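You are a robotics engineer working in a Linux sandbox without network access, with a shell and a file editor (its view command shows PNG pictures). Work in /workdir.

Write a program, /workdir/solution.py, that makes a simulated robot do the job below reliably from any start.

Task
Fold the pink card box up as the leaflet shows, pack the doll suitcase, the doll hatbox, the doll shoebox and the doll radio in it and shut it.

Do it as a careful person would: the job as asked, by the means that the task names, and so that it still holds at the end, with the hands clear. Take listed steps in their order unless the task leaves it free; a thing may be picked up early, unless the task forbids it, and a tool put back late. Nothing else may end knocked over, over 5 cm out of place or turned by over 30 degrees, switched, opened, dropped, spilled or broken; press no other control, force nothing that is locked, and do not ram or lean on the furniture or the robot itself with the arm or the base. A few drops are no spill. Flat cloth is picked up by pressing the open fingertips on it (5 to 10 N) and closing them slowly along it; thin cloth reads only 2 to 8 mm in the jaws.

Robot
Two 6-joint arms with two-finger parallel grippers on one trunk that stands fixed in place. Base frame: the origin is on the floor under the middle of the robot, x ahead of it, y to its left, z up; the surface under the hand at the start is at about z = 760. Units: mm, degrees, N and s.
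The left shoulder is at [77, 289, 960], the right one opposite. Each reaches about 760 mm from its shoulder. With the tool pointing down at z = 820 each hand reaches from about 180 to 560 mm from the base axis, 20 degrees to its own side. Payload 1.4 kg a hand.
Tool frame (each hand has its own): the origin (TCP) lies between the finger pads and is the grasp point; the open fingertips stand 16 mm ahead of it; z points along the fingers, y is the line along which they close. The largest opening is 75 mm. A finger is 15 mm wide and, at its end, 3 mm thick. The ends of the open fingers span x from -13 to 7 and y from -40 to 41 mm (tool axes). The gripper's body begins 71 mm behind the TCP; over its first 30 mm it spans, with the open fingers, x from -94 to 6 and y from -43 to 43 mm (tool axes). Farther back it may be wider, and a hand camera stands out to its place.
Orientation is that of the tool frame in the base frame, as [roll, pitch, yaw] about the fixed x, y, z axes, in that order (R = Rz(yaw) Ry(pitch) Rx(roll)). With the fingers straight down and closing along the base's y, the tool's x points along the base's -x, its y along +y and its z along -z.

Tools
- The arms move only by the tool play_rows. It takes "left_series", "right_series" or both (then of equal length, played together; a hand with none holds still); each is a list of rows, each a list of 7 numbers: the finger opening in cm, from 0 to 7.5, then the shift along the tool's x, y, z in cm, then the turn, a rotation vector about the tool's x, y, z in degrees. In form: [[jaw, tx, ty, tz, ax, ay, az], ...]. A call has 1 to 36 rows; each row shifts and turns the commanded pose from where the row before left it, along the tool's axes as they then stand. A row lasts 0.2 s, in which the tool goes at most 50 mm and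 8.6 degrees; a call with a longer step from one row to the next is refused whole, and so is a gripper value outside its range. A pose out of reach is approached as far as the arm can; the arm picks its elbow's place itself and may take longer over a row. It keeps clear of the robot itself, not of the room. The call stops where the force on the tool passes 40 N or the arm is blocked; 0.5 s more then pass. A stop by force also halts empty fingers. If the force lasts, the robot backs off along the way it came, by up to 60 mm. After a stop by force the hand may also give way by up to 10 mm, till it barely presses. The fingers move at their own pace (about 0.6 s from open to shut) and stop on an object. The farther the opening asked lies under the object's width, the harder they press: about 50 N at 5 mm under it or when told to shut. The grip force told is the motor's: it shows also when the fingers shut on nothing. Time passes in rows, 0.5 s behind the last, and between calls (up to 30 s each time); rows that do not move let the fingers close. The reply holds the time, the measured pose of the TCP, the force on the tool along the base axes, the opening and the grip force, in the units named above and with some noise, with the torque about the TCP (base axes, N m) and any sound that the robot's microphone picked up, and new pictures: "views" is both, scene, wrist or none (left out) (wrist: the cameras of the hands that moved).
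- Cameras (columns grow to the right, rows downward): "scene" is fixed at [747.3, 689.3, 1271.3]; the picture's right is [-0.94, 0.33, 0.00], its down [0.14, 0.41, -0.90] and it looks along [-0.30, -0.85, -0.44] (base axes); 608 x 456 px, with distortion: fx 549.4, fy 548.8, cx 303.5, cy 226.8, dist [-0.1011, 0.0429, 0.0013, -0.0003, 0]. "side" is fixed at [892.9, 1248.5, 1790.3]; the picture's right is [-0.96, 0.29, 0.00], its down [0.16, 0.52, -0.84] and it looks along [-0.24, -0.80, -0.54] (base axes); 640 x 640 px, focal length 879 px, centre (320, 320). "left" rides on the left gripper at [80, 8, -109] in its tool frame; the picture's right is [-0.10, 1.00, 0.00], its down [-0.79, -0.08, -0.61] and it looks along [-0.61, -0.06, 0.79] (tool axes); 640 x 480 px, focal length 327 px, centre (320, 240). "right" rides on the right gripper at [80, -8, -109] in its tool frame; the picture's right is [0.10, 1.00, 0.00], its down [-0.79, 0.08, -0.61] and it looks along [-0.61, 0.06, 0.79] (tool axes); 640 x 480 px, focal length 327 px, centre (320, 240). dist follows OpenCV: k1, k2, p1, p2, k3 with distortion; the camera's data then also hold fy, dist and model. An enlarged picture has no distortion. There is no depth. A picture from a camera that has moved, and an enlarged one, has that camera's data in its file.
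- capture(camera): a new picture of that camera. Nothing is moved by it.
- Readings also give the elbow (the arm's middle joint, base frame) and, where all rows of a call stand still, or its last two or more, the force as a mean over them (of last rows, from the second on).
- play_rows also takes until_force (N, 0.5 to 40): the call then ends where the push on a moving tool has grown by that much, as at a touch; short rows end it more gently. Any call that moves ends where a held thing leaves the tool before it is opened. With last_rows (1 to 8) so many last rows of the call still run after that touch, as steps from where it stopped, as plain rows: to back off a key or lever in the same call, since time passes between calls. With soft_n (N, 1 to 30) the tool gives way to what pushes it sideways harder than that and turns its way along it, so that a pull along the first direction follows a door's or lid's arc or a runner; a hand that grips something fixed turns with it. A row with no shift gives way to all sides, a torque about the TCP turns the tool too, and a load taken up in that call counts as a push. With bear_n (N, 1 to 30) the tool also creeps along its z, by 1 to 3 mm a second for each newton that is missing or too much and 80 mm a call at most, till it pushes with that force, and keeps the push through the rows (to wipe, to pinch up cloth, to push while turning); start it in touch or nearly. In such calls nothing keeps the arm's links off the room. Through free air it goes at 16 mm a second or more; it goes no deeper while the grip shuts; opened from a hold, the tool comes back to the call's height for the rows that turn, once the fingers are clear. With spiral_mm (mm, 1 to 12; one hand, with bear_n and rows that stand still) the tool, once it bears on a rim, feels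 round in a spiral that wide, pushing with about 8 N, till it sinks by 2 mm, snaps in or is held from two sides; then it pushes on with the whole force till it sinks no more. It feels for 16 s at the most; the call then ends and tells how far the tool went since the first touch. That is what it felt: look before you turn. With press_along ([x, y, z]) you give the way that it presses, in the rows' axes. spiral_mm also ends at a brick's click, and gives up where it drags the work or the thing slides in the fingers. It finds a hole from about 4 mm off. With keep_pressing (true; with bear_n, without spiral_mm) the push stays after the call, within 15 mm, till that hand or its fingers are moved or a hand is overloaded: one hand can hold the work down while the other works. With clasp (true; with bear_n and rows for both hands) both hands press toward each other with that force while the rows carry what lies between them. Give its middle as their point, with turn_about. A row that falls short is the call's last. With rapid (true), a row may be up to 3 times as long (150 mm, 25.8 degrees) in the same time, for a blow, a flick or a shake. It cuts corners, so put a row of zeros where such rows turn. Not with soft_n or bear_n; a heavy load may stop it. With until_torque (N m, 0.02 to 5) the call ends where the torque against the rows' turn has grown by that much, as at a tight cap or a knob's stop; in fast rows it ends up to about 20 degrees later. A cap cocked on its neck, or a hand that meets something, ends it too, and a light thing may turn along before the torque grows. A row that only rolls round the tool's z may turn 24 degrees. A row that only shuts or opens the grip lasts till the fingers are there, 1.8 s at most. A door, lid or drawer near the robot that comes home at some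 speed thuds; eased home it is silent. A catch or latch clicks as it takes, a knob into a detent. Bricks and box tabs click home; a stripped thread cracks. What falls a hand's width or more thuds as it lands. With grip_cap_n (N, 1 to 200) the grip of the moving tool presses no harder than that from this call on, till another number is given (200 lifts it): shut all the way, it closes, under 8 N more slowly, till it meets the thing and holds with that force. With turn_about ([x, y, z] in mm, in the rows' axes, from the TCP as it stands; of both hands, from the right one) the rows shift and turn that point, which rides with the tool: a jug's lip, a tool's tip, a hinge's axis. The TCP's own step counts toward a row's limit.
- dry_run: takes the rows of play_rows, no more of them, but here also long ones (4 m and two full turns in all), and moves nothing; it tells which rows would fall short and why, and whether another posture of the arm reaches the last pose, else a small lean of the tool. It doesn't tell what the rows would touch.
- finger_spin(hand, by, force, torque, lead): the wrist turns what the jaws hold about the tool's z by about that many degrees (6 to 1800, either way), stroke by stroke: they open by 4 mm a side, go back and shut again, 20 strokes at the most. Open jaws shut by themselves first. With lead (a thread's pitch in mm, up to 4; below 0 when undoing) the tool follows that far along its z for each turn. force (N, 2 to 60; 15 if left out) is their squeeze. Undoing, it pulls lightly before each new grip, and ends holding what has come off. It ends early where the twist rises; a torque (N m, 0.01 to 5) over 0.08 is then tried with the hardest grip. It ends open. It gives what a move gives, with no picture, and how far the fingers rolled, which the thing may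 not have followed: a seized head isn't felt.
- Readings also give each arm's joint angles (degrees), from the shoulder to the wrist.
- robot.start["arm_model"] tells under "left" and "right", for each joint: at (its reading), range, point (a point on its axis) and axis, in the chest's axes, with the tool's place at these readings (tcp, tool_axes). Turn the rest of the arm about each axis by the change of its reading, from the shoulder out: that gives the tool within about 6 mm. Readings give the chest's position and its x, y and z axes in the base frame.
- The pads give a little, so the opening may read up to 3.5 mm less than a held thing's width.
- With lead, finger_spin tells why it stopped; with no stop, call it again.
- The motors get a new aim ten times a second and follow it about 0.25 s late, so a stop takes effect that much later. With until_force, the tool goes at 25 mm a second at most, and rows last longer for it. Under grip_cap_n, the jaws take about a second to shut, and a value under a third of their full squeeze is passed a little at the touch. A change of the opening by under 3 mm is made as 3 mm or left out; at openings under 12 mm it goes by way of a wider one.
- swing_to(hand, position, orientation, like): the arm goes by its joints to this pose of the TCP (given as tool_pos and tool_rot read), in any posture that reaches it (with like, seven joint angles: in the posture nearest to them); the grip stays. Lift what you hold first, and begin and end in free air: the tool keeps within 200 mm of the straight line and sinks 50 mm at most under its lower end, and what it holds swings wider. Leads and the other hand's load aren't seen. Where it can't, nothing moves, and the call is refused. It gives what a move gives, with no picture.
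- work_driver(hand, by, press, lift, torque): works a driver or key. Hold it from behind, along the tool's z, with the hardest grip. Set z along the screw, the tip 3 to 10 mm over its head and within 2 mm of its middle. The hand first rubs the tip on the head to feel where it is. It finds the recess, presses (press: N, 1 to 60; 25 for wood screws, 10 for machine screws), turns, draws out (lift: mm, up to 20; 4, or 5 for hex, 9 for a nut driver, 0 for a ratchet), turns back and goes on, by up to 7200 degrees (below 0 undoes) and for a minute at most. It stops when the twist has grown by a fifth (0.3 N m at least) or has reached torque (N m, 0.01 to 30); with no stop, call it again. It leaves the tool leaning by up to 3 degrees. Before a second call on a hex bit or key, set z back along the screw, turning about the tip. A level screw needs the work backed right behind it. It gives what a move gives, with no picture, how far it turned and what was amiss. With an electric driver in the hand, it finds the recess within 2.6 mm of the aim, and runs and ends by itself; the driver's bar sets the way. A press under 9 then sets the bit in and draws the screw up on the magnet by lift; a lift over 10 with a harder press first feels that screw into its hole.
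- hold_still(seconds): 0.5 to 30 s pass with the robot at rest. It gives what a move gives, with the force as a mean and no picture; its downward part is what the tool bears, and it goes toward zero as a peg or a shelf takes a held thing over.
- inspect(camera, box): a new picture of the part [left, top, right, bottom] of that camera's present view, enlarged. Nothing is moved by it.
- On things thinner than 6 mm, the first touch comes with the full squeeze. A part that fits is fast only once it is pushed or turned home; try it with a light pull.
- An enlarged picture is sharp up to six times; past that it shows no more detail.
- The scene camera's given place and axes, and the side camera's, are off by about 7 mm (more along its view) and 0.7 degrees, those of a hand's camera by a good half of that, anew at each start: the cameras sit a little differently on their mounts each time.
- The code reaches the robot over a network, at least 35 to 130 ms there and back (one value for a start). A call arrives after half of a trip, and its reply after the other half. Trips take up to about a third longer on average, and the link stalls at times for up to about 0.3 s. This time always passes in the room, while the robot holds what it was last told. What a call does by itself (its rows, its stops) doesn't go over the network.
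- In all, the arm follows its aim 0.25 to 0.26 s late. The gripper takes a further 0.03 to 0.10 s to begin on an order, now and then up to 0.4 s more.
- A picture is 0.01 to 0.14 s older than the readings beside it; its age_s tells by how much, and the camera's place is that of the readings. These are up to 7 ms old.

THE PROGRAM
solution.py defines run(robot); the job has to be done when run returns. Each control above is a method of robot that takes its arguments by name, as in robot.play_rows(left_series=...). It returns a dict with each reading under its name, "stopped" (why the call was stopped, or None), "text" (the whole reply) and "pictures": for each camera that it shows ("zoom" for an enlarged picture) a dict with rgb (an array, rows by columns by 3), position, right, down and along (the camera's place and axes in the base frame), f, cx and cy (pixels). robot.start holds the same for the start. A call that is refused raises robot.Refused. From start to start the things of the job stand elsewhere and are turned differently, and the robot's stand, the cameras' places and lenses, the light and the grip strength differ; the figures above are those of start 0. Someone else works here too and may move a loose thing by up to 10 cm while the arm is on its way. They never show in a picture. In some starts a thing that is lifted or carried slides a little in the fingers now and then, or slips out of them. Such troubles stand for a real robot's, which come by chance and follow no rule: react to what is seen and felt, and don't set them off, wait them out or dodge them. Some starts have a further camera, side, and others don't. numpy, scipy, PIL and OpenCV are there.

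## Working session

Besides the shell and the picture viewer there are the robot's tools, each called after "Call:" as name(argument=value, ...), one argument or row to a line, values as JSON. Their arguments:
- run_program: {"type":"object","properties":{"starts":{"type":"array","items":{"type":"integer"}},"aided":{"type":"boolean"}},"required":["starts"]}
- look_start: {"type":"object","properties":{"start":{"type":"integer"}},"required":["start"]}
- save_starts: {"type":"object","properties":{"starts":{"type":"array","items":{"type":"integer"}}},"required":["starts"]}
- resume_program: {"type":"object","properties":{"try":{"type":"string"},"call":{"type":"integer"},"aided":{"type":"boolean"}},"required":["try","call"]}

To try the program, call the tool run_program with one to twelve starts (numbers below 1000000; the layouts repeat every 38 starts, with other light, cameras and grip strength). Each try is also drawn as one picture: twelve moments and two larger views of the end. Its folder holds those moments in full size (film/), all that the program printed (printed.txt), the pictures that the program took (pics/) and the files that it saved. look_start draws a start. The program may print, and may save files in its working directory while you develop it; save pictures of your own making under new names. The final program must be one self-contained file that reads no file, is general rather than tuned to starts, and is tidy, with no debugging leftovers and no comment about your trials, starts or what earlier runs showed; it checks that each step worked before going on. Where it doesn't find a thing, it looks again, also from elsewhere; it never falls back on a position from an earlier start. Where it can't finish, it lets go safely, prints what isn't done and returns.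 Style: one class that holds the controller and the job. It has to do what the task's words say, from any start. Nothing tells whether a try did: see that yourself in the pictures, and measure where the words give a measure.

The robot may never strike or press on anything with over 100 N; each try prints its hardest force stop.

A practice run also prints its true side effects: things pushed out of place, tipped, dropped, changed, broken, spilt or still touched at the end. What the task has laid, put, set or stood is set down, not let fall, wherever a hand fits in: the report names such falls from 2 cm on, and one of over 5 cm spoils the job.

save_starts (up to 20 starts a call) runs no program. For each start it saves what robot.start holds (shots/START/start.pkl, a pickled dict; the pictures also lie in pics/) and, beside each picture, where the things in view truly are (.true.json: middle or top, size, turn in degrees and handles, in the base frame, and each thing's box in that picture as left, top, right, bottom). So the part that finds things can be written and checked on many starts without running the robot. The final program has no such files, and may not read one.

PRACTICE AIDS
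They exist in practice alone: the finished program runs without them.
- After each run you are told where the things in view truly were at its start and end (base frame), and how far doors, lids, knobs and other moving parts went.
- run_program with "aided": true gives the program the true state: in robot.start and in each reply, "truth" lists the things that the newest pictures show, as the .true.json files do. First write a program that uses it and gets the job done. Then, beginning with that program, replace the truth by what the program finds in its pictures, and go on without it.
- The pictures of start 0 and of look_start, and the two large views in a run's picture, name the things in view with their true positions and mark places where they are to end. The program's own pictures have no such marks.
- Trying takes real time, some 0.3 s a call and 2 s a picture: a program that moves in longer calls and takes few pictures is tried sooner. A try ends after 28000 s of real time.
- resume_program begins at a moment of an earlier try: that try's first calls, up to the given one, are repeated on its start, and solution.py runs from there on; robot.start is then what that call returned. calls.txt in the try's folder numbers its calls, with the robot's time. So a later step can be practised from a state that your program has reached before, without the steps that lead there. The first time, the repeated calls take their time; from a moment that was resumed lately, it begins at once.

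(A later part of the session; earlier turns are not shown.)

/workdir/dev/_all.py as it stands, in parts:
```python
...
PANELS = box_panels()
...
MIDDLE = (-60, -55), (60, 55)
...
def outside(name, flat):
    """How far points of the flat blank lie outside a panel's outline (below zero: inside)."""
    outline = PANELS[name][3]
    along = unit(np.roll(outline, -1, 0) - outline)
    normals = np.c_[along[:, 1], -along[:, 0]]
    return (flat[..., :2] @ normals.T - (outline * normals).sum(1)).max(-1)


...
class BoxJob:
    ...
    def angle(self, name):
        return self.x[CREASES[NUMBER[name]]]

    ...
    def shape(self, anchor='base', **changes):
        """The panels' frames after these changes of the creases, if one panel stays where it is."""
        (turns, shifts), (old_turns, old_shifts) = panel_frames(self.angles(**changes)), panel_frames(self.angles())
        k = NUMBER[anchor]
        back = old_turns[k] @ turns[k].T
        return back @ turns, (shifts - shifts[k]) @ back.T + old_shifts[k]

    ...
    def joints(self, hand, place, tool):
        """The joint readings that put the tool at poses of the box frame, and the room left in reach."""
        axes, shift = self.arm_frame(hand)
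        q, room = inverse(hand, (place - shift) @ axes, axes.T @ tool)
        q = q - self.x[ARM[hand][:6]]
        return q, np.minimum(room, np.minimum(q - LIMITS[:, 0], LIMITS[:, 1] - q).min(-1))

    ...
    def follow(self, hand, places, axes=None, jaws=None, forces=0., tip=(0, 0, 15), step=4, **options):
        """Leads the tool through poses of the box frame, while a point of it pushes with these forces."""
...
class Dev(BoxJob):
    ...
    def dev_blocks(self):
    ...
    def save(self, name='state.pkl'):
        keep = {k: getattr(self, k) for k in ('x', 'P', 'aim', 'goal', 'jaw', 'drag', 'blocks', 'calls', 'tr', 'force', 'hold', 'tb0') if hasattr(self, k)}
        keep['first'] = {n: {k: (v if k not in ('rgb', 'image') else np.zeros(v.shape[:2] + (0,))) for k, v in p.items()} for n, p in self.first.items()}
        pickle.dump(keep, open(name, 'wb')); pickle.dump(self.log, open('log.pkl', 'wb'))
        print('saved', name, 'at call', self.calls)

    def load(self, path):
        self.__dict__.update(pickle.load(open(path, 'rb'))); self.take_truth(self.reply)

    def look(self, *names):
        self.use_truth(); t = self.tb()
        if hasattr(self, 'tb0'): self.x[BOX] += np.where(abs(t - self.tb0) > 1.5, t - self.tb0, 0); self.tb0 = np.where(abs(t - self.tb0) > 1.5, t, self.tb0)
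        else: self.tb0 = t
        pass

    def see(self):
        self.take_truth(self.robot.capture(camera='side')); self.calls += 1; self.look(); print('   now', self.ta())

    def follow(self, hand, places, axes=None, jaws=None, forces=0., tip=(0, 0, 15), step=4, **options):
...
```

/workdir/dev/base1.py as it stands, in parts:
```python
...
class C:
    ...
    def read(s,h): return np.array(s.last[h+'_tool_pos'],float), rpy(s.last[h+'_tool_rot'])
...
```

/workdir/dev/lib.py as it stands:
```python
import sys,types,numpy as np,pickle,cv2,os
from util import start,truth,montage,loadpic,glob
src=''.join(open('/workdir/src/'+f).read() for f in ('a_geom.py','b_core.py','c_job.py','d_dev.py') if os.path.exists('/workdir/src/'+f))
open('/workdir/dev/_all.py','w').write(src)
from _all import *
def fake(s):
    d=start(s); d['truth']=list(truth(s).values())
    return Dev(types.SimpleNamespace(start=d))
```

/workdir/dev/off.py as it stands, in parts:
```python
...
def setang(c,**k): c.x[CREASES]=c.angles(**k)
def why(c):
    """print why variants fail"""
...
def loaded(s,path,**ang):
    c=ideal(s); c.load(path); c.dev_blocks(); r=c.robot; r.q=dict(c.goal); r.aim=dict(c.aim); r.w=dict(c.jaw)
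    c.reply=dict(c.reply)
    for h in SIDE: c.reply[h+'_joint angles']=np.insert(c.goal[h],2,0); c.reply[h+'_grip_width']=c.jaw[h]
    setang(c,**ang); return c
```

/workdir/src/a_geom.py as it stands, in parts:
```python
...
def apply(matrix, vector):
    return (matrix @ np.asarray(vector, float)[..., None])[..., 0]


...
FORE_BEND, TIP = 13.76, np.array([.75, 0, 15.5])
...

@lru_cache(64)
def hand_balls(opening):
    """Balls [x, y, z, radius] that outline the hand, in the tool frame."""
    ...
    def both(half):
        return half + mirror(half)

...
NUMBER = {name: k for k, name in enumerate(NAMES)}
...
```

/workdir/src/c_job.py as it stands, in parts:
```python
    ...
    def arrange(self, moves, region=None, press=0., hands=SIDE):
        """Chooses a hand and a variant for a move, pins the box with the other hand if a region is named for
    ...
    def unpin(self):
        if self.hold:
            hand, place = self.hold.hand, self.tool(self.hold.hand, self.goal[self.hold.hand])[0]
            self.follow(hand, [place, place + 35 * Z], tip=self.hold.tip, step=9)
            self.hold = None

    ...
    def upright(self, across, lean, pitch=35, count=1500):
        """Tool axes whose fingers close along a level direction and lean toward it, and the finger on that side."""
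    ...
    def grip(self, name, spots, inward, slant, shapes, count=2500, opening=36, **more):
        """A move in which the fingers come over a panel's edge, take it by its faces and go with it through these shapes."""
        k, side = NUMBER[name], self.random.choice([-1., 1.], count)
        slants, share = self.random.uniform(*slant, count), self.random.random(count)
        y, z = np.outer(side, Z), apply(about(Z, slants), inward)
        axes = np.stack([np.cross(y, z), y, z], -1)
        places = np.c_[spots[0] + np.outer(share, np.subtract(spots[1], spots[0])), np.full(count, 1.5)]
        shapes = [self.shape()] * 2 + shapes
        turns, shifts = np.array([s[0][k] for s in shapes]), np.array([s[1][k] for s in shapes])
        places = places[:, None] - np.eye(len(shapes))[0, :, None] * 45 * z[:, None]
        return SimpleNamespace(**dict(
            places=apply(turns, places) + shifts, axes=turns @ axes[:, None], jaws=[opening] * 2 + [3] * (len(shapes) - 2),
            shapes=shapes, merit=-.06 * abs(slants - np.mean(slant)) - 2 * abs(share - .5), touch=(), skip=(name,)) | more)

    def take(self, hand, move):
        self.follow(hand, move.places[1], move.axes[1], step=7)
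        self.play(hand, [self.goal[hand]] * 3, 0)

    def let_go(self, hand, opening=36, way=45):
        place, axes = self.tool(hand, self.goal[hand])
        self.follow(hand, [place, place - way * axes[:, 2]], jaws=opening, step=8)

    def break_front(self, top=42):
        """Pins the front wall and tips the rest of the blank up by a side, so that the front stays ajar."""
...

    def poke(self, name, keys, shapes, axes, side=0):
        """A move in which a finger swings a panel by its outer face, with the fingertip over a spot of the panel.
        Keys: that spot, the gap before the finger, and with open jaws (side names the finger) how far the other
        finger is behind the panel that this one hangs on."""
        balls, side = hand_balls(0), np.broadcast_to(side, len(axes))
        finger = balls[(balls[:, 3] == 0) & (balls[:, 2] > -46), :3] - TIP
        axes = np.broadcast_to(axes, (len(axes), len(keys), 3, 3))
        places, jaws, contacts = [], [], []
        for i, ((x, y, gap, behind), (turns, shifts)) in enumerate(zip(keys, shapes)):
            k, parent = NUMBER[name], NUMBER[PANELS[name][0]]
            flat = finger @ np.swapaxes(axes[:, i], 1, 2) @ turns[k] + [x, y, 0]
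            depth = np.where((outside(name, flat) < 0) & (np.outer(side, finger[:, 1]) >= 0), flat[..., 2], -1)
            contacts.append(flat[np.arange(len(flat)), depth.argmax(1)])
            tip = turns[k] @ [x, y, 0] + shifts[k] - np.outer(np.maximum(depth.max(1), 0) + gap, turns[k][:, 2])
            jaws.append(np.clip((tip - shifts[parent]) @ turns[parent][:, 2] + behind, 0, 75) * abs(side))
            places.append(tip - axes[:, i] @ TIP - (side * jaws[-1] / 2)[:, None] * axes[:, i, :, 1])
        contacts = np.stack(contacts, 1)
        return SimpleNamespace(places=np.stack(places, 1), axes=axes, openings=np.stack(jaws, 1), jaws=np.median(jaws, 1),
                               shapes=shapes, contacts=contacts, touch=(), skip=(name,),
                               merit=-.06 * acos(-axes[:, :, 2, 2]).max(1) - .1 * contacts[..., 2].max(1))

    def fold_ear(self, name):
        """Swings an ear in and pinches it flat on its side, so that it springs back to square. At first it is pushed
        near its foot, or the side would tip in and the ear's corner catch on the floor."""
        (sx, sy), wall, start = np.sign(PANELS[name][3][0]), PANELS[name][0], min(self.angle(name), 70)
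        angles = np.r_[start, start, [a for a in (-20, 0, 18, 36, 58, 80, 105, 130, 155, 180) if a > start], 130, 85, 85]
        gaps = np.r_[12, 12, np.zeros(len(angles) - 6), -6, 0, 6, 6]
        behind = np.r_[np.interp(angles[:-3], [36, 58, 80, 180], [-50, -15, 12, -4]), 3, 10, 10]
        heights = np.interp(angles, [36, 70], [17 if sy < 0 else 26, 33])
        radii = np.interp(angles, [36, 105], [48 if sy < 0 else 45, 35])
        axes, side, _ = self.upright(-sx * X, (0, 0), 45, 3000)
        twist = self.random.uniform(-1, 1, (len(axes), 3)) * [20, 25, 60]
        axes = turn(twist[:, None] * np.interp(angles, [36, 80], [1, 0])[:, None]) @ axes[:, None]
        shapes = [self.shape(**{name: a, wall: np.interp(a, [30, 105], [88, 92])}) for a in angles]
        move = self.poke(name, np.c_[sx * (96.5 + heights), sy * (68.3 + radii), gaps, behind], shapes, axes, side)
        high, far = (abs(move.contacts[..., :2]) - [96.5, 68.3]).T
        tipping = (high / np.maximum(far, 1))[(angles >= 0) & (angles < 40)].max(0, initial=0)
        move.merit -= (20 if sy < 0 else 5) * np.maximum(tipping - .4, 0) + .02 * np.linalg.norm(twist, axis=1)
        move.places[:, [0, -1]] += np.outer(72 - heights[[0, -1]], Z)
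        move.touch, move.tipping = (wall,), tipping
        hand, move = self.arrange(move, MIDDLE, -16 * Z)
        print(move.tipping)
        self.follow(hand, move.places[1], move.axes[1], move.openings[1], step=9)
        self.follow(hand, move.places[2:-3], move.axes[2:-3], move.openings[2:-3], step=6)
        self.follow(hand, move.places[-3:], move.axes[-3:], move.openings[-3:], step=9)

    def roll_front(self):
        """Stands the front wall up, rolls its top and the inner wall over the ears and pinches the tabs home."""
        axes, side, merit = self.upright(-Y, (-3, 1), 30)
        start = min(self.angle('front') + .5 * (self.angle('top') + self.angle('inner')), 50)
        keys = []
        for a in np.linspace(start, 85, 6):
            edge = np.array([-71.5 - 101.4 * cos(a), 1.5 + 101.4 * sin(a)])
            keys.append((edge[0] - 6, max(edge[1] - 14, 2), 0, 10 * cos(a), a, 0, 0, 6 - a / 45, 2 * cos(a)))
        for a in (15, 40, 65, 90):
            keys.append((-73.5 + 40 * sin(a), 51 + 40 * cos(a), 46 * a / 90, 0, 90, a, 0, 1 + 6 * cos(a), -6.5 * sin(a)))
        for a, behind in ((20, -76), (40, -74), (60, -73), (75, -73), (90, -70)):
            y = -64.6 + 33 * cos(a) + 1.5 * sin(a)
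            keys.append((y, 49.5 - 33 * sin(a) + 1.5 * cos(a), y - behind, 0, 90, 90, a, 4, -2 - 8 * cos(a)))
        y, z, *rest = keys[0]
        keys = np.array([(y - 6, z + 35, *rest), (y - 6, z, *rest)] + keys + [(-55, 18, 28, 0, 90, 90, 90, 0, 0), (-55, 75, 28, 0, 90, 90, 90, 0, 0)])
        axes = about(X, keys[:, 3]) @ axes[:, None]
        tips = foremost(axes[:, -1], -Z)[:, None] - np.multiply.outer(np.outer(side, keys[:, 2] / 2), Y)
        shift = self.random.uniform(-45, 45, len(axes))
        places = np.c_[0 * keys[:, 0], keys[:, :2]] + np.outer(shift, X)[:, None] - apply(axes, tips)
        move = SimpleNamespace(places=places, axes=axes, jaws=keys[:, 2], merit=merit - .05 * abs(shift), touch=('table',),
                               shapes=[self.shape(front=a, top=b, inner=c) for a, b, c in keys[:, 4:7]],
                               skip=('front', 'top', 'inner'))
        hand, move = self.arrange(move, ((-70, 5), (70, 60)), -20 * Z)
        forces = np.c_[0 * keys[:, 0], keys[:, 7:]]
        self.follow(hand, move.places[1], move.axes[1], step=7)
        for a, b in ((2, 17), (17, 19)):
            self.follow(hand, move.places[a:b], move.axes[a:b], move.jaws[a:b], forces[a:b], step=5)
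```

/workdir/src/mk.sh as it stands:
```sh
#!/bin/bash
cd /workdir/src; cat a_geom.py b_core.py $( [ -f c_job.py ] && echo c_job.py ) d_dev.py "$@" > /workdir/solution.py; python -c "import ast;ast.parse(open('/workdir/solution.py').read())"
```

```bash
cd /workdir/src; python - <<'E'
s=open('c_job.py').read()
a=s.index("    def fold_ear(self"); b=s.index("    def roll_front")
new='''    def start_ear(self, name):
        """Takes an ear by its top and turns it half in, holding its corner clear of the floor."""
        (sx, sy), wall = np.sign(PANELS[name][3][0]), PANELS[name][0]
        shapes = [self.shape(**{name: a, wall: 86}) for a in np.linspace(self.angle(name), 85, 6)[1:]]
        move = self.grip(name, [(sx * 133, sy * 94), (sx * 133, sy * 102)], -sx * X, (-35, 35), shapes, 1200, 26)
        hand, move = self.arrange(move, MIDDLE, -16 * Z)
        self.take(hand, move)
        self.follow(hand, move.places[2:], move.axes[2:], step=11)
        self.let_go(hand, 14, 35)

    def fold_ear(self, name):
        """Swings an ear in and pinches it flat on its side, so that it springs back to square."""
        (sx, sy), wall, start = np.sign(PANELS[name][3][0]), PANELS[name][0], min(self.angle(name), 70)
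        angles = np.r_[start, start, [a for a in (-20, 5, 30, 55, 80, 105, 130, 155, 180) if a > start + 5], 130, 85, 85]
        gaps = np.r_[12, 12, np.zeros(len(angles) - 6), -6, 0, 6, 6]
        behind = np.r_[np.interp(angles[:-3], [30, 55, 80, 180], [-40, -5, 12, -4]), 3, 10, 10]
        heights, radii = np.interp(angles, [30, 80], [27, 33]), np.interp(angles, [30, 105], [46, 35])
        shapes = [self.shape(**{name: a, wall: np.interp(a, [30, 105], [88, 92])}) for a in angles]
        axes, side, _ = self.upright(-sx * X, (0, 0), 45, 600)
        move = self.poke(name, np.c_[sx * (96.5 + heights), sy * (68.3 + radii), gaps, behind], shapes, axes[:, None], side)
        move.places[:, [0, -1]] += 40 * Z
        move.touch = (wall,)
        hand, move = self.arrange(move, MIDDLE, -16 * Z)
        self.follow(hand, move.places[1], move.axes[1], move.openings[1], step=9)
        self.follow(hand, move.places[2:-3], move.axes[2:-3], move.openings[2:-3], step=6)
        self.follow(hand, move.places[-3:], move.axes[-3:], move.openings[-3:], step=9)

'''
s=s[:a]+new+s[b:]
s=s.replace("""        places, jaws, contacts = [], [], []
""","""        places, jaws, depths = [], [], []
""").replace("""            depth = np.where((outside(name, flat) < 0) & (np.outer(side, finger[:, 1]) >= 0), flat[..., 2], -1)
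            contacts.append(flat[np.arange(len(flat)), depth.argmax(1)])
            tip = turns[k] @ [x, y, 0] + shifts[k] - np.outer(np.maximum(depth.max(1), 0) + gap, turns[k][:, 2])
""","""            depths.append(np.where((outside(name, flat) < 0) & (np.outer(side, finger[:, 1]) >= 0), flat[..., 2], 0).max(1))
            tip = turns[k] @ [x, y, 0] + shifts[k] - np.outer(depths[-1] + gap, turns[k][:, 2])
""").replace("""        contacts = np.stack(contacts, 1)
""","").replace("shapes=shapes, contacts=contacts,","shapes=shapes,").replace("- .1 * contacts[..., 2].max(1))","- .1 * np.max(depths, 0))")
open('c_job.py','w').write(s)
E
cat > e7.py <<'E'


def run(robot):
    c = Dev(robot); c.load('/workdir/runs/034_start25/sides.pkl'); c.dev_blocks(); c.look()
    for name in ('earR', 'rearR', 'earL', 'rearL'):
        try: c.start_ear(name); c.see()
        except Trouble as e: print(e)
        c.fold_ear(name); c.see()
        if c.angle(name) < 70: return
    c.save('ears.pkl')
    c.break_front(); c.unpin(); c.see(); c.save('ajar.pkl')
    c.split = ('roll_front',)
    c.roll_front(); c.see(); c.save()
E
./mk.sh e7.py
cd ../dev; cat > t32.py <<'E'
from off import *
c=loaded(25,'/workdir/runs/034_start25/sides.pkl'); why(c)
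for name in ('earR','rearR', 'earL','rearL'):
    try: c.start_ear(name); setang(c,**{name:42})
    except Trouble as e: print(e)
    c.fold_ear(name); setang(c,**{name:92,'side'+name[-1]:91})
c.break_front(); c.unpin(); setang(c,front=8); c.roll_front()
E
python t32.py | grep -v "key "
```

```text
  opt left 0 reach 316 / 1200 best []
  opt right 0 reach 0 / 1200 best []
no pose of the arms reaches the place
  opt left 0 reach 107 / 600 best []
  opt right 24 reach 460 / 600 best [3.4]
  opt left 60 reach 616 / 2500 best [11.4]
   arranged right q [ 24.6   6.6 141.9  30.4  94.   58.9] lean 6 at [145.5 -87.1  42.3] hold (array([-44.5,  27. ,   3. ]), 36) 1s
  opt left 0 reach 0 / 1200 best []
  opt right 24 reach 486 / 1200 best [5.4]
  opt left 60 reach 593 / 2500 best [11.4]
   arranged right q [  3.   29.9 109.5  42.1  98.5  80.9] lean 10 at [115.7  89.2  38.3] hold (array([-44.5,  27. ,   3. ]), 36) 1s
  opt left 0 reach 0 / 600 best []
  opt right 24 reach 226 / 600 best [4.7]
  opt left 60 reach 607 / 2500 best [11.4]
   arranged right q [ 2.4 43.  86.2 52.7 88.6 36.9] lean 0 at [ 83.  115.8  45.8] hold (array([-44.5,  27. ,   3. ]), 36) 1s
  opt left 24 reach 382 / 1200 best [3.3]
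  opt right 60 reach 1162 / 2500 best [5.]
  opt right 0 reach 0 / 1200 best []
   arranged left q [ 39.6  38.4  94.5  33.2  79.3 -37.3] lean 16 at [-114.8  -90.    39. ] hold (array([39.3,  5.5,  3. ]), 19) 1s
  opt left 24 reach 150 / 600 best [3.3]
  opt right 60 reach 1161 / 2500 best [11.3]
  opt right 24 reach 437 / 600 best [4.2]
  opt left 60 reach 581 / 2500 best [3.7]
   arranged left q [ 43.6  30.  107.7  23.2  89.9   8.9] lean 19 at [ -86.9 -122.9   45.1] hold (array([39.3,  5.5,  3. ]), 19) 2s
  opt left 0 reach 0 / 1200 best []
  opt right 0 reach 0 / 1200 best []
no pose of the arms reaches the place
  opt left 5 reach 32 / 600 best [-1.8]
  opt right 60 reach 1158 / 2500 best [4.5]
  opt right 23 reach 50 / 600 best [0.5]
  opt left 60 reach 610 / 2500 best [4.1]
   arranged left q [35.2 60.7 58.2 25.5 87.3  1. ] lean 35 at [-143.3   80.    40. ] hold (array([-3.5, 30.5,  3. ]), 23) 1s
  opt left 24 reach 382 / 2500 best [4.1]
  opt right 60 reach 1199 / 2500 best [4.6]
  opt right 24 reach 1235 / 2500 best [4.3]
  opt left 60 reach 987 / 2500 best [4.5]
  opt left 16 reach 225 / 2500 best [1.]
  opt right 60 reach 1256 / 2500 best [4.4]
  opt right 11 reach 1184 / 2500 best [0.6]
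  opt left 60 reach 945 / 2500 best [4.5]
   arranged left q [40.6 65.1 46.  48.5 90.   5.6] lean 20 at [-95.9  32.2  36. ] hold (array([ -1.1, -88.8,   3. ]), 20) 4s
  opt left 17 reach 911 / 1500 best [-0.]
  opt right 60 reach 1102 / 2500 best [4.9]
  opt right 17 reach 593 / 1500 best [2.1]
  opt left 11 reach 441 / 2500 best [1.3]
   arranged left q [ 49.8  24.2 126.5  14.1  61.4 -72.9] lean 29 at [ -22.  -186.    18.6] hold (array([36.1, 26. ,  3. ]), 17) 4s
```

```bash
cd /workdir/src; python - <<'E'
s=open('c_job.py').read()
a=s.index("    def start_ear(self"); b=s.index("    def fold_ear")
new='''    def start_ear(self, name):
        """Takes an ear by its top and turns it half in, holding its corner clear of the floor."""
        (sx, sy), wall = np.sign(PANELS[name][3][0]), PANELS[name][0]
        shapes = [self.shape(**{name: a, wall: 86}) for a in (*np.linspace(self.angle(name), 44, 5)[1:], 65, 90)]
        move = self.grip(name, [(sx * 134, sy * 97), (sx * 134, sy * 104)], -sx * X, (-35, 35), shapes, 1200, 26)
        move.axes[:, -2:], move.jaws[-2:] = move.axes[:, -3:-2], (17, 30)
        hand, move = self.arrange(move, MIDDLE, -16 * Z)
        self.take(hand, move)
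        self.follow(hand, move.places[2:], move.axes[2:], move.jaws[2:], step=10)
        self.let_go(hand, 34, 35)

'''
s=s[:a]+new+s[b:]
open('c_job.py','w').write(s)
E
./mk.sh e7.py
cd ../dev; python t32.py | grep -v "key " | head -24
```

```text
  opt left 0 reach 288 / 1200 best []
  opt right 0 reach 376 / 1200 best []
no pose of the arms reaches the place
  opt left 0 reach 107 / 600 best []
  opt right 24 reach 460 / 600 best [3.4]
  opt left 60 reach 616 / 2500 best [11.4]
   arranged right q [ 24.6   6.6 141.9  30.4  94.   58.9] lean 6 at [145.5 -87.1  42.3] hold (array([-44.5,  27. ,   3. ]), 36) 1s
  opt left 0 reach 0 / 1200 best []
  opt right 24 reach 480 / 1200 best [5.4]
  opt left 60 reach 593 / 2500 best [11.4]
   arranged right q [ -1.9  31.6 107.7  43.4  89.2  76.1] lean 1 at [118.   91.7  39.4] hold (array([-44.5,  27. ,   3. ]), 36) 1s
  opt left 0 reach 0 / 600 best []
  opt right 24 reach 226 / 600 best [4.7]
  opt left 60 reach 607 / 2500 best [11.4]
   arranged right q [ 2.4 43.  86.2 52.7 88.6 36.9] lean 0 at [ 83.  115.8  45.8] hold (array([-44.5,  27. ,   3. ]), 36) 1s
  opt left 24 reach 366 / 1200 best [1.3]
  opt right 60 reach 1152 / 2500 best [4.7]
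  opt right 0 reach 0 / 1200 best []
   arranged left q [ 38.   35.1 100.4  27.5  76.2 -38.2] lean 20 at [-118.4  -93.9   40.2] hold (array([22.4, 17.4,  3. ]), 8) 1s
  opt left 24 reach 146 / 600 best [3.3]
  opt right 60 reach 1154 / 2500 best [11.4]
  opt right 24 reach 439 / 600 best [4.2]
  opt left 60 reach 586 / 2500 best [3.9]
   arranged left q [ 43.6  29.9 107.8  23.   89.9   8.9] lean 19 at [ -86.9 -122.9   45.1] hold (array([22.4, 17.4,  3. ]), 8) 2s
```

```bash
cd /workdir/dev; cat > t33.py <<'E'
from off import *
c=loaded(25,'/workdir/runs/034_start25/sides.pkl')
def options(hand, move, count):
    if not hasattr(move,'spot') and hand=='right':
        q,room=c.joints(hand,move.places,move.axes); ok=np.nonzero((room.min(1)>5))[0][:200]
        print(hand,len(ok),q[ok[0]].round(0))
        G=[c.gaps(hand,q[ok,k],jaw,shape,skip=('arm',*move.skip)) for k,(jaw,shape) in enumerate(zip(move.jaws,move.shapes))]
        for n in G[0]:
            v=np.array([g[n] for g in G])
            if (v.min(0)<1.5).any(): print('  ',n,(v>1.5).mean(1).round(2).tolist(),v.max(1).round(0),(v.min(0)>1.5).mean())
        for i in ok[:3]: R=move.axes[i,1]; print('z',R[:,2]*100,'x',R[:,0]*100)
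    return BoxJob.options(c,hand,move,count)
c.options=options
try: c.start_ear('earR')
except Trouble as e: print(e)
E
python t33.py
```

```text
right 200 [[ 27.  31. 104.  65.  85.  18.]
 [ 28.  34. 111.  55.  85.  19.]
 [ 23.  26. 122.  43.  77.  34.]
 [ 20.  23. 127.  37.  73.  53.]
 [ 18.  19. 134.  30.  71.  74.]
 [ 18.  15. 141.  21.  71.  97.]
 [ 17.  17. 138.  22.  71.  96.]
 [ 15.  19. 135.  24.  71.  94.]]
   sideR [1.0, 0.28, 0.04, 0.06, 0.04, 0.04, 0.03, 0.0] [22.  9.  4.  4.  4.  3.  2. -1.] 0.0
   beam [1.0, 1.0, 0.91, 0.96, 1.0, 1.0, 1.0, 1.0] [85. 63. 59. 65. 65. 54. 67. 81.] 0.91
z [ 24.4 -19.4 -95. ] x [ 64.5 -69.9  30.8]
z [ 20.8 -15.5 -96.6] x [ 65.8 -70.9  25.6]
z [ -0.4   7.  -99.8] x [ 69.  -72.2  -5.3]
no pose of the arms reaches the place
```

```bash
cd /workdir/src; sed -i 's/\[(sx \* 134, sy \* 97), (sx \* 134, sy \* 104)\]/[(sx * 144, sy * 102), (sx * 144, sy * 108)]/' c_job.py; ./mk.sh e7.py; cd ../dev; python t32.py | grep -v "key " | head -24
```

```text
  opt left 24 reach 289 / 1200 best [3.6]
  opt right 60 reach 1137 / 2500 best [4.9]
  opt right 24 reach 359 / 1200 best [1.2]
  opt left 60 reach 613 / 2500 best [11.4]
   arranged right q [ 32.   16.8 127.5  39.2  90.7  22.9] lean 3 at [119.9 -96.2  50.6] hold (array([-44.5,  27. ,   3. ]), 36) 2s
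  opt left 0 reach 99 / 600 best []
  opt right 24 reach 458 / 600 best [3.4]
  opt left 60 reach 641 / 2500 best [11.4]
   arranged right q [ 38.1  13.1 132.5  34.2  96.4  72.4] lean 8 at [  88.3 -121.3   45.6] hold (array([-44.5,  27. ,   3. ]), 36) 1s
  opt left 0 reach 0 / 1200 best []
  opt right 24 reach 485 / 1200 best [5.3]
  opt left 60 reach 610 / 2500 best [11.4]
   arranged right q [ -2.7  30.6 106.6  45.5  89.1  75.3] lean 1 at [121.1  95.1  49.4] hold (array([-44.5,  27. ,   3. ]), 36) 1s
  opt left 0 reach 0 / 600 best []
  opt right 24 reach 208 / 600 best [4.7]
  opt left 60 reach 577 / 2500 best [11.4]
   arranged right q [ 2.3 43.3 85.9 53.1 88.4 36.8] lean 0 at [ 83.  115.8  45.8] hold (array([-44.5,  27. ,   3. ]), 36) 1s
  opt left 24 reach 376 / 1200 best [4.1]
  opt right 60 reach 1196 / 2500 best [4.7]
  opt right 0 reach 0 / 1200 best []
   arranged left q [ 38.6  35.2  97.2  32.7  78.1 -38. ] lean 17 at [-119.2  -95.4   50.3] hold (array([13.5, 50.4,  3. ]), 15) 1s
  opt left 24 reach 153 / 600 best [3.3]
  opt right 60 reach 1164 / 2500 best [11.4]
  opt right 24 reach 429 / 600 best [4.2]
```

Call:
resume_program(
  try="034_start25",
  call=87,
  aided=true,
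)

```text
start 25: the program ran to its end; ended at 296 s after 12 calls; force stops 0; side effects: gift is still touched; picture: runs/037_start25/film.png
truly, at the start (base frame, mm): pink card box middle [397.0, -119.0, 761.0], turned -125.0 degrees; doll suitcase middle [655.0, 205.0, 773.0], turned 163.0 degrees; pink card box inside top [399.0, -120.0, 763.0], turned -125.0 degrees; doll hatbox middle [569.0, 235.0, 773.0], turned 159.0 degrees; doll shoebox middle [624.0, 125.0, 773.0], turned 152.0 degrees; doll radio middle [539.0, 158.0, 772.0], turned 165.0 degrees; pink card box inner wall middle [275.0, -32.0, 761.0], turned to 0.0 degrees (shut 90.0, open 0.0); pink card box wall top middle [297.0, -48.0, 761.0], turned to -0.0 degrees (shut 90.0, open 0.0); pink card box front wall middle [319.0, -64.0, 761.0], turned to -0.0 degrees (shut 90.0, open 0.0); pink card box right front ear middle [248.0, -161.0, 761.0], turned to -0.0 degrees (shut 90.0, open 0.0); pink card box right side middle [328.0, -217.0, 761.0], turned to 0.0 degrees (shut 90.0, open 0.0); pink card box left front ear middle [387.0, 36.0, 761.0], turned to -0.0 degrees (shut 90.0, open 0.0); pink card box left side middle [467.0, -20.0, 761.0], turned to 0.0 degrees (shut 90.0, open 0.0); pink card box back wall middle [476.0, -174.0, 761.0], turned to -0.0 degrees (shut 90.0, open 0.0); pink card box right back ear middle [406.0, -272.0, 761.0], turned to 0.0 degrees (shut 90.0, open 0.0); small white tray middle [597.0, 180.0, 765.0], turned 159.0 degrees
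truly, at the end (base frame, mm): pink card box middle [403.0, -122.0, 761.0], turned -122.0 degrees; doll suitcase middle [655.0, 205.0, 773.0], turned 163.0 degrees; pink card box inside top [405.0, -123.0, 763.0], turned -122.0 degrees; doll hatbox middle [569.0, 235.0, 773.0], turned 159.0 degrees; doll shoebox middle [624.0, 125.0, 773.0], turned 152.0 degrees; doll radio middle [539.0, 158.0, 772.0], turned 165.0 degrees; pink card box left side middle [454.0, -41.0, 786.0], turned to 93.0 degrees (shut 90.0, open 0.0); pink card box right front ear middle [270.0, -151.0, 785.0], turned to 0.3 degrees (shut 90.0, open 0.0); pink card box back wall middle [484.0, -173.0, 762.0], turned to 0.0 degrees (shut 90.0, open 0.0); pink card box left back ear middle [538.0, -73.0, 786.0], turned to -43.1 degrees (shut 90.0, open 0.0); pink card box front wall middle [322.0, -71.0, 761.0], turned to -0.0 degrees (shut 90.0, open 0.0); pink card box right side middle [353.0, -203.0, 786.0], turned to 93.8 degrees (shut 90.0, open 0.0); pink card box wall top middle [299.0, -57.0, 762.0], turned to 0.3 degrees (shut 90.0, open 0.0); pink card box inner wall middle [276.0, -43.0, 762.0], turned to 1.1 degrees (shut 90.0, open 0.0); pink card box left front ear middle [388.0, 23.0, 787.0], turned to -43.0 degrees (shut 90.0, open 0.0); pink card box right back ear middle [417.0, -265.0, 787.0], turned to -43.4 degrees (shut 90.0, open 0.0)
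truly, parts that move: pink card box inner wall turns from 90 (shut) to 0 (open) degrees: 0 at the start, 0 to 1.1 on the way, 1.1 at the end; pink card box wall top turns from 90 (shut) to 0 (open) degrees: -0 at the start, -0 to 0.5 on the way, 0.3 at the end; pink card box front wall turns from 90 (shut) to 0 (open) degrees: -0 at the start, -0 to -0 on the way, -0 at the end; pink card box right front ear turns from 90 (shut) to 0 (open) degrees: -0 at the start, -43.5 to 44 on the way, 0.3 at the end; pink card box right side turns from 90 (shut) to 0 (open) degrees: 0 at the start, 0 to 96.4 on the way, 93.8 at the end; pink card box left front ear turns from 90 (shut) to 0 (open) degrees: -0 at the start, -43.1 to -0 on the way, -43 at the end; pink card box left side turns from 90 (shut) to 0 (open) degrees: 0 at the start, 0 to 93.1 on the way, 93 at the end; pink card box back wall turns from 90 (shut) to 0 (open) degrees: -0 at the start, -0 to -0 on the way, 0 at the end
   arranged right q [ 32.   16.8 127.5  39.2  90.7  22.9] lean 3 at [119.9 -96.2  50.6] hold (array([-44.5,  27. ,   3. ]), 36) 9s
 90 r take tip [122.  -96.7  34.3] err [ 1.5 -0.9 -1.3] F [-0.5 -0.1  0.6] w 26.5 sideR=94 sideL=93 earR=-44 earL=-43 rearR=-44 rearL=-43 box [ 398. -118. -125.] t=274/13
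 92 r start_ear tip [ 67.9 -78.1  34.6] err [  7.1 -10.2  -2. ] F [-0.1 -3.7 -0.9] w 30.1 sideR=88 earR=44  t=280/24
 93 r let_go tip [ 61.9 -71.   72.3] err [-0.5 -2.2  0.8] F [ 0.7 -0.5 -0.8] w 34.0 sideR=89 earR=7  t=282/27
   now 
   arranged right q [ 35.    9.5 137.9  32.3  95.2  69.3] lean 7 at [ 113.3 -117.8   43.4] hold (array([-44.5,  27. ,   3. ]), 36) 6s
 96 r fold_ear tip [ 116.  -116.3   27.1] err [ 2.7 -0.4 -1.4] F [0.6 0.8 2. ] w 0.0   t=287/37
 97 r fold_ear tip [101.1 -37.5  35.8] err [ 1.6 -4.9  0.6] F [-1.4  0.2 -0.7] w 0.0 sideR=96 box [ 403. -123. -122.] t=293/48
 98 r fold_ear tip [ 85.3 -89.   74.1] err [ 1.5  2.3 -0.4] F [-0.6  0.9 -0.1] w 46.3 inner=1 sideR=94 earR=0  t=296/54
   now
```

```bash
cd /workdir; cd src; python - <<'E'
s=open('c_job.py').read()
a=s.index("    def poke(self"); b=s.index("    def roll_front")
new='''    def touching(self, name, spots, shapes, axes, side=0):
        """Where a fingertip is when its finger just touches a panel's outer face, over these spots of the panel and
        in these shapes, and how far the tip then stands off. Side names the finger, or is 0 for both."""
        balls, k = hand_balls(0), NUMBER[name]
        finger = balls[(balls[:, 3] == 0) & (balls[:, 2] > -46), :3] - TIP
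        mine = np.outer(np.broadcast_to(side, len(axes)), finger[:, 1]) >= 0
        axes, tips, depths = np.broadcast_to(axes, (len(axes), len(shapes), 3, 3)), [], []
        for i, ((x, y, gap), (turns, shifts)) in enumerate(zip(spots, shapes)):
            flat = finger @ np.swapaxes(axes[:, i], 1, 2) @ turns[k] + [x, y, 0]
            depths.append(np.where((outside(name, flat) < 0) & mine, flat[..., 2], 0).max(1))
            tips.append(turns[k] @ [x, y, 0] + shifts[k] - np.outer(depths[-1] + gap, turns[k][:, 2]))
        return np.stack(tips, 1), np.max(depths, 0)

    def start_ear(self, name):
        """Takes an ear by its top and turns it half in, holding its corner clear of the floor."""
        (sx, sy), wall = np.sign(PANELS[name][3][0]), PANELS[name][0]
        shapes = [self.shape(**{name: a, wall: 86}) for a in (*np.linspace(self.angle(name), 44, 5)[1:], 52, 75, 100)]
        move = self.grip(name, [(sx * 144, sy * 102), (sx * 144, sy * 108)], -sx * X, (-35, 35), shapes, 1200, 26)
        move.axes[:, -3:], move.jaws[-3:] = move.axes[:, -4:-3], (16, 30, 40)
        axes, side = move.axes[:, -3:], -move.side
        tips, _ = self.touching(name, [(sx * 127, sy * 116, 0)] * 3, shapes[-3:], axes, side)
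        move.places[:, -3:] = tips - apply(axes, finger_tip(side[:, None], np.array(move.jaws[-3:])))
        hand, move = self.arrange(move, MIDDLE, -16 * Z)
        self.take(hand, move)
        self.follow(hand, move.places[2:], move.axes[2:], move.jaws[2:], step=10)
        self.let_go(hand, 40, 35)

    def fold_ear(self, name):
        """Swings an ear in and pinches it flat on its side, so that it springs back to square."""
        (sx, sy), wall, start = np.sign(PANELS[name][3][0]), PANELS[name][0], min(self.angle(name), 70)
        angles = np.r_[start, start, [a for a in (-20, 5, 30, 55, 80, 105, 130, 155, 180) if a > start + 5]]
        spots = np.c_[sx * np.interp(angles, [30, 80], [124, 130]), sy * np.interp(angles, [30, 105], [114, 104]),
                      np.r_[12, 12, 0 * angles[3:], -6]]
        shapes = [self.shape(**{name: a, wall: np.interp(a, [30, 105], [88, 92])}) for a in angles]
        axes, side, merit = self.upright(-sx * X, (0, 0), 45, 600)
        tips, depth = self.touching(name, spots, shapes, axes[:, None], side)
        jaws = np.clip(98 - sx * tips[..., 0] + np.interp(angles, [30, 55, 80, 180], [-40, -5, 12, -4]), 0, 75)
        places = tips - apply(axes[:, None], finger_tip(side[:, None], jaws))
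        places[:, 0] += 40 * Z
        hand, move = self.arrange(SimpleNamespace(
            places=places, axes=axes[:, None], openings=jaws, jaws=np.median(jaws, 0), shapes=shapes,
            merit=.6 * merit - .1 * depth, touch=(wall,), skip=(name,)), MIDDLE, -16 * Z)
        self.follow(hand, move.places[1], move.axes[1], move.openings[1], step=9)
        self.follow(hand, move.places[2:], jaws=move.openings[2:], step=6)
        place = move.places[-1] * [0, 1, 1] + sx * 93 * X
        self.follow(hand, [place, place + 36 * Z], jaws=12, step=6)

'''
s=s[:a]+new+s[b:]
s=s.replace("shapes=shapes, merit=-.06 * abs(slants","shapes=shapes, side=side, merit=-.06 * abs(slants")
open('c_job.py','w').write(s)
s=open('a_geom.py').read()
s=s.replace('''@lru_cache(64)''','''def finger_tip(side, opening):
    return TIP + np.multiply.outer(side * opening / 2, Y)


@lru_cache(64)''')
open('a_geom.py','w').write(s)
E
./mk.sh e7.py
cd ../dev; python t32.py | grep -v "key " | grep -v "opt"
```

```text
   arranged right q [ 30.6  22.1 121.8  45.6  88.2  21.6] lean 7 at [120.5 -96.7  50.6] hold (array([-44.5,  27. ,   3. ]), 36) 1s
   arranged right q [ 37.2  13.3 132.1  34.5  95.1  71.6] lean 7 at [  88.6 -121.    46.1] hold (array([-44.5,  27. ,   3. ]), 36) 1s
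   arranged right q [ -6.2  33.1 104.5  47.4  81.7  71.7] lean 7 at [121.6  95.6  49.4] hold (array([-10.2, -46.1,   3. ]), 21) 1s
   arranged right q [ 1.4 46.5 80.8 58.1 86.  35.8] lean 4 at [ 82.7 116.4  46.2] hold (array([-10.2, -46.1,   3. ]), 21) 1s
   arranged left q [ 40.1  38.8  90.7  39.9  82.  -37.1] lean 11 at [-118.9  -95.1   50.3] hold (array([ 9.9, 38.9,  3. ]), 15) 1s
   arranged left q [ 43.4  31.5 104.8  26.8  89.5   8.8] lean 17 at [ -87.3 -122.5   45.7] hold (array([ 9.9, 38.9,  3. ]), 15) 1s
no pose of the arms reaches the place
   arranged left q [35.2 60.2 59.2 24.7 87.3  1. ] lean 36 at [-143.1   79.7   40.4] hold (array([33. , -8.1,  3. ]), 32) 1s
   arranged left q [40.6 65.6 44.9 49.5 89.9  5.6] lean 20 at [-95.9  32.   36. ] hold (array([  2.2, -85. ,   3. ]), 23) 3s
   arranged left q [ 51.8  27.3 123.3  20.3  82.2 107.4] lean 10 at [  13.6 -185.9   17.9] hold (array([-3.2, 38.5,  3. ]), 38) 3s
```

Call:
resume_program(
  try="034_start25",
  call=87,
  aided=true,
)

```text
start 25: the program crashed; ended at 410 s after 55 calls; force stops 0; side effects: none; picture: runs/038_start25/film.png
truly, at the start (base frame, mm): pink card box middle [397.0, -119.0, 761.0], turned -125.0 degrees; doll suitcase middle [655.0, 205.0, 773.0], turned 163.0 degrees; pink card box inside top [399.0, -120.0, 763.0], turned -125.0 degrees; doll hatbox middle [569.0, 235.0, 773.0], turned 159.0 degrees; doll shoebox middle [624.0, 125.0, 773.0], turned 152.0 degrees; doll radio middle [539.0, 158.0, 772.0], turned 165.0 degrees; pink card box inner wall middle [275.0, -32.0, 761.0], turned to 0.0 degrees (shut 90.0, open 0.0); pink card box wall top middle [297.0, -48.0, 761.0], turned to -0.0 degrees (shut 90.0, open 0.0); pink card box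 front wall middle [319.0, -64.0, 761.0], turned to -0.0 degrees (shut 90.0, open 0.0); pink card box right front ear middle [248.0, -161.0, 761.0], turned to -0.0 degrees (shut 90.0, open 0.0); pink card box right side middle [328.0, -217.0, 761.0], turned to 0.0 degrees (shut 90.0, open 0.0); pink card box left front ear middle [387.0, 36.0, 761.0], turned to -0.0 degrees (shut 90.0, open 0.0); pink card box left side middle [467.0, -20.0, 761.0], turned to 0.0 degrees (shut 90.0, open 0.0); pink card box back wall middle [476.0, -174.0, 761.0], turned to -0.0 degrees (shut 90.0, open 0.0); pink card box right back ear middle [406.0, -272.0, 761.0], turned to 0.0 degrees (shut 90.0, open 0.0); small white tray middle [597.0, 180.0, 765.0], turned 159.0 degrees
truly, at the end (base frame, mm): pink card box middle [403.0, -127.0, 762.0], turned -121.0 degrees; doll suitcase middle [655.0, 205.0, 773.0], turned 163.0 degrees; pink card box inside top [405.0, -128.0, 763.0], turned -121.0 degrees; doll hatbox middle [569.0, 235.0, 773.0], turned 159.0 degrees; doll shoebox middle [624.0, 125.0, 773.0], turned 152.0 degrees; doll radio middle [539.0, 158.0, 772.0], turned 165.0 degrees; pink card box left side middle [452.0, -44.0, 786.0], turned to 92.0 degrees (shut 90.0, open 0.0); pink card box front wall middle [321.0, -78.0, 762.0], turned to 0.1 degrees (shut 90.0, open 0.0); pink card box right front ear middle [292.0, -148.0, 787.0], turned to 54.7 degrees (shut 90.0, open 0.0); pink card box left back ear middle [496.0, -102.0, 785.0], turned to 93.1 degrees (shut 90.0, open 0.0); pink card box wall top middle [297.0, -64.0, 762.0], turned to 0.1 degrees (shut 90.0, open 0.0); pink card box left front ear middle [380.0, -36.0, 785.0], turned to 94.4 degrees (shut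 90.0, open 0.0); pink card box right side middle [353.0, -211.0, 786.0], turned to 85.8 degrees (shut 90.0, open 0.0); pink card box inner wall middle [274.0, -50.0, 762.0], turned to 0.0 degrees (shut 90.0, open 0.0); pink card box right back ear middle [424.0, -222.0, 787.0], turned to 93.5 degrees (shut 90.0, open 0.0); pink card box back wall middle [486.0, -175.0, 761.0], turned to -0.0 degrees (shut 90.0, open 0.0)
truly, parts that move: pink card box inner wall turns from 90 (shut) to 0 (open) degrees: 0 at the start, 0 to 0 on the way, 0 at the end; pink card box wall top turns from 90 (shut) to 0 (open) degrees: -0 at the start, -0 to 0.2 on the way, 0.1 at the end; pink card box front wall turns from 90 (shut) to 0 (open) degrees: -0 at the start, -0 to 0.1 on the way, 0.1 at the end; pink card box right front ear turns from 90 (shut) to 0 (open) degrees: -0 at the start, -43.5 to 94 on the way, 54.7 at the end; pink card box right side turns from 90 (shut) to 0 (open) degrees: 0 at the start, 0 to 94.3 on the way, 85.8 at the end; pink card box left front ear turns from 90 (shut) to 0 (open) degrees: -0 at the start, -43.1 to 172 on the way, 94.4 at the end; pink card box left side turns from 90 (shut) to 0 (open) degrees: 0 at the start, 0 to 93.1 on the way, 92 at the end; pink card box back wall turns from 90 (shut) to 0 (open) degrees: -0 at the start, -0 to -0 on the way, -0 at the end
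t [ -94.3 -124.1   44.3] hold (array([ 9.9, 38.9,  3. ]), 15) 8s
128 l fold_ear tip [ -93.3 -119.4   30.8] err [1.1 0.1 0.7] F [ 0.2 -0.3  0.9] w 0.0   t=370/175
129 l fold_ear tip [-97.9 -45.9  34.7] err [  1.5 -13.9  -1.1] F [-0.2 -3.1  1.9] w 6.1 earL=172  t=375/184
130 l fold_ear tip [-92.8 -31.7  70. ] err [ 0.2  0.4 -1.8] F [ 0.3  0.9 -1.8] w 12.4 sideL=89 earL=94  t=378/190
   now 
no pose of the arms reaches the place
   arranged right q [ 32.6  63.7  50.5  50.4 119.5  57.3] lean 35 at [-143.1   79.9   40.5] hold (array([ 16. , -43.4,   3. ]), 39) 19s
138 r fold_ear tip [-140.6   89.    30.2] err [2.5 0.4 2. ] F [-1.   0.8  0.9] w 0.0   t=396/213
139 r fold_ear tip [-95.5  42.5  39.3] err [3.9 9.6 3.3] F [3.8 2.5 1.1] w 7.2 sideL=90 rearL=172  t=402/225
140 r fold_ear tip [-91.   33.4  68.1] err [ 2.   0.5 -3.9] F [-0.6  1.1 -1. ] w 12.4 sideL=92 rearL=93  t=405/229
   now 
saved ears.pkl at call 141
Traceback (most recent call last):
  File "solution.py", line 1156, in run
    c.break_front(); c.unpin(); c.see(); c.save('ajar.pkl')
    ~~~~~~~~~~~~~^^
  File "solution.py", line 938, in break_front
    hand, move = self.arrange(moves, ((-22, -92), (22, -83)), -22 * Z)
                 ~~~~~~~~~~~~^^^^^^^^^^^^^^^^^^^^^^^^^^^^^^^^^^^^^^^^^
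  File "solution.py", line 1143, in arrange
    t = time.time(); r = super().arrange(move, *a, **k); h, m = r
                         ~~~~~~~~~~~~~~~^^^^^^^^^^^^^^^
  File "solution.py", line 819, in arrange
    self.pin(hold, press)
    ~~~~~~~~^^^^^^^^^^^^^
  File "solution.py", line 839, in pin
    self.park(OTHER[hand])
    ~~~~~~~~~^^^^^^^^^^^^^
  File "solution.py", line 830, in park
    self.travel(hand, np.array([-25 if hand == 'left' else -10, -5, 95, 70, 90, 0.]), margin=20)
    ~~~~~~~~~~~^^^^^^^^^^^^^^^^^^^^^^^^^^^^^^^^^^^^^^^^^^^^^^^^^^^^^^^^^^^^^^^^^^^^^^^^^^^^^^^^^
  File "solution.py", line 690, in travel
    stops = [self.reading(hand)] + self.way_between(hand, self.reading(hand), end, max(jaw, self.jaw[hand]), margin)
                                   ~~~~~~~~~~~~~~~~^^^^^^^^^^^^^^^^^^^^^^^^^^^^^^^^^^^^^^^^^^^^^^^^^^^^^^^^^^^^^^^^^
  File "solution.py", line 654, in way_between
    raise Trouble(f'the {hand} arm finds no free way')
<run_path>.Trouble: the left arm finds no free way
```

```bash
cd /workdir; head -42 runs/038_start25/printed.txt | cut -c1-190
```

```text
   arranged right q [ 30.6  22.1 121.8  45.6  88.2  21.6] lean 7 at [120.5 -96.7  50.6] hold (array([-44.5,  27. ,   3. ]), 36) 10s
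 90 r take tip [124.4 -97.4  34.1] err [ 2.2  0.2 -1.6] F [ 0.2 -0.1  0.5] w 26.5 sideR=94 sideL=93 earR=-44 earL=-43 rearR=-44 rearL=-43 box [ 398. -118. -125.] t=275/14
 92 r start_ear tip [ 44.5 -74.8  34.4] err [10.2 -8.2 -2.5] F [ 2.5 -2.9 -0.2] w 40.5 sideR=92 earR=73  t=281/28
 93 r let_go tip [ 39.4 -66.3  71.7] err [ 0.8 -1.7  0.1] F [-0.6  0.4 -1.8] w 40.3 sideR=91 earR=33  t=283/31
   now 
   arranged right q [ 37.1  11.9 134.4  33.7  95.1  71.5] lean 7 at [  97.2 -123.5   44.9] hold (array([-44.5,  27. ,   3. ]), 36) 5s
 96 r fold_ear tip [  98.9 -121.7   28.9] err [ 1.8 -0.  -1.1] F [-0.3  0.3  0.6] w 0.0   t=288/40
 97 r fold_ear tip [100.4 -62.5  42.4] err [  1.  -30.6   6.7] F [-3.1 -4.5  4.7] w 0.0 sideR=94 earR=94 box [ 403. -124. -121.] t=293/50
 98 r fold_ear tip [ 93.5 -33.9  72.2] err [ 0.5 -2.   0.5] F [-0.3 -0.3 -0.4] w 11.5  box [ 404. -126. -120.] t=295/54
   now 
   arranged right q [-1.6 36.2 96.5 51.6 92.1 71.4] lean 4 at [118.3  95.1  50.8] hold (array([-31.5,  -9.2,   3. ]), 43) 18s
106 r take tip [122.1  95.8  36.8] err [2.7 0.7 0.9] F [-0.7  0.5  0.9] w 25.6   t=312/77
108 r start_ear tip [39.8 58.  34.2] err [ 3.9  5.2 -2.6] F [-0.6  2.9 -0.5] w 40.5 sideR=91 earR=55 rearR=93  t=319/91
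109 r let_go tip [43.2 56.1 69.4] err [ 4.9  3.2 -2.3] F [-1.   0.7 -0.9] w 40.3 sideR=85 rearR=47  t=321/95
   now 
   arranged right q [ 2.7 47.3 78.2 56.5 88.5 32.2] lean 0 at [ 80.7 113.8  46.9] hold (array([-31.5,  -9.2,   3. ]), 43) 6s
112 r fold_ear tip [ 82.1 113.5  32.2] err [ 1.4 -0.4  0.3] F [-0.7  0.8  0.1] w 2.0   t=326/104
113 r fold_ear tip [96.5 46.7 34.3] err [-2.9 13.3 -1.3] F [-1.5  1.9 -0.3] w 5.6 sideR=88 rearR=172  t=330/113
114 r fold_ear tip [96.  34.9 70.4] err [ 3.   1.6 -1.3] F [-0.1 -0.6 -1.6] w 12.4 sideR=86 rearR=94  t=333/117
   now 
   arranged left q [ 42.5  43.3  83.1  47.2  85.9 -30. ] lean 6 at [-119.1  -95.2   50.2] hold (array([ 9.9, 38.9,  3. ]), 15) 26s
122 l take tip [-119.6  -94.3   36.8] err [-1.1 -0.6  1.5] F [-0.7  0.4  1.6] w 25.9   t=355/147
124 l start_ear tip [-44.4 -76.4  35.7] err [ -9.1 -15.8  -1.3] F [-2.7 -6.5  0.1] w 40.5 sideL=92 earL=69  t=362/160
125 l let_go tip [-36.8 -64.2  68.4] err [-2.4 -0.2 -3.4] F [ 0.2  0.3 -0.1] w 40.3 sideL=91 earL=32  t=364/164
   now 
   arranged left q [ 44.4  31.2 105.7  25.4  91.5  14.5] lean 18 at [ -94.3 -124.1   44.3] hold (array([ 9.9, 38.9,  3. ]), 15) 8s
128 l fold_ear tip [ -93.3 -119.4   30.8] err [1.1 0.1 0.7] F [ 0.2 -0.3  0.9] w 0.0   t=370/175
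129 l fold_ear tip [-97.9 -45.9  34.7] err [  1.5 -13.9  -1.1] F [-0.2 -3.1  1.9] w 6.1 earL=172  t=375/184
130 l fold_ear tip [-92.8 -31.7  70. ] err [ 0.2  0.4 -1.8] F [ 0.3  0.9 -1.8] w 12.4 sideL=89 earL=94  t=378/190
   now 
no pose of the arms reaches the place
   arranged right q [ 32.6  63.7  50.5  50.4 119.5  57.3] lean 35 at [-143.1   79.9   40.5] hold (array([ 16. , -43.4,   3. ]), 39) 19s
138 r fold_ear tip [-140.6   89.    30.2] err [2.5 0.4 2. ] F [-1.   0.8  0.9] w 0.0   t=396/213
139 r fold_ear tip [-95.5  42.5  39.3] err [3.9 9.6 3.3] F [3.8 2.5 1.1] w 7.2 sideL=90 rearL=172  t=402/225
140 r fold_ear tip [-91.   33.4  68.1] err [ 2.   0.5 -3.9] F [-0.6  1.1 -1. ] w 12.4 sideL=92 rearL=93  t=405/229
   now 
saved ears.pkl at call 141
Traceback (most recent call last):
```

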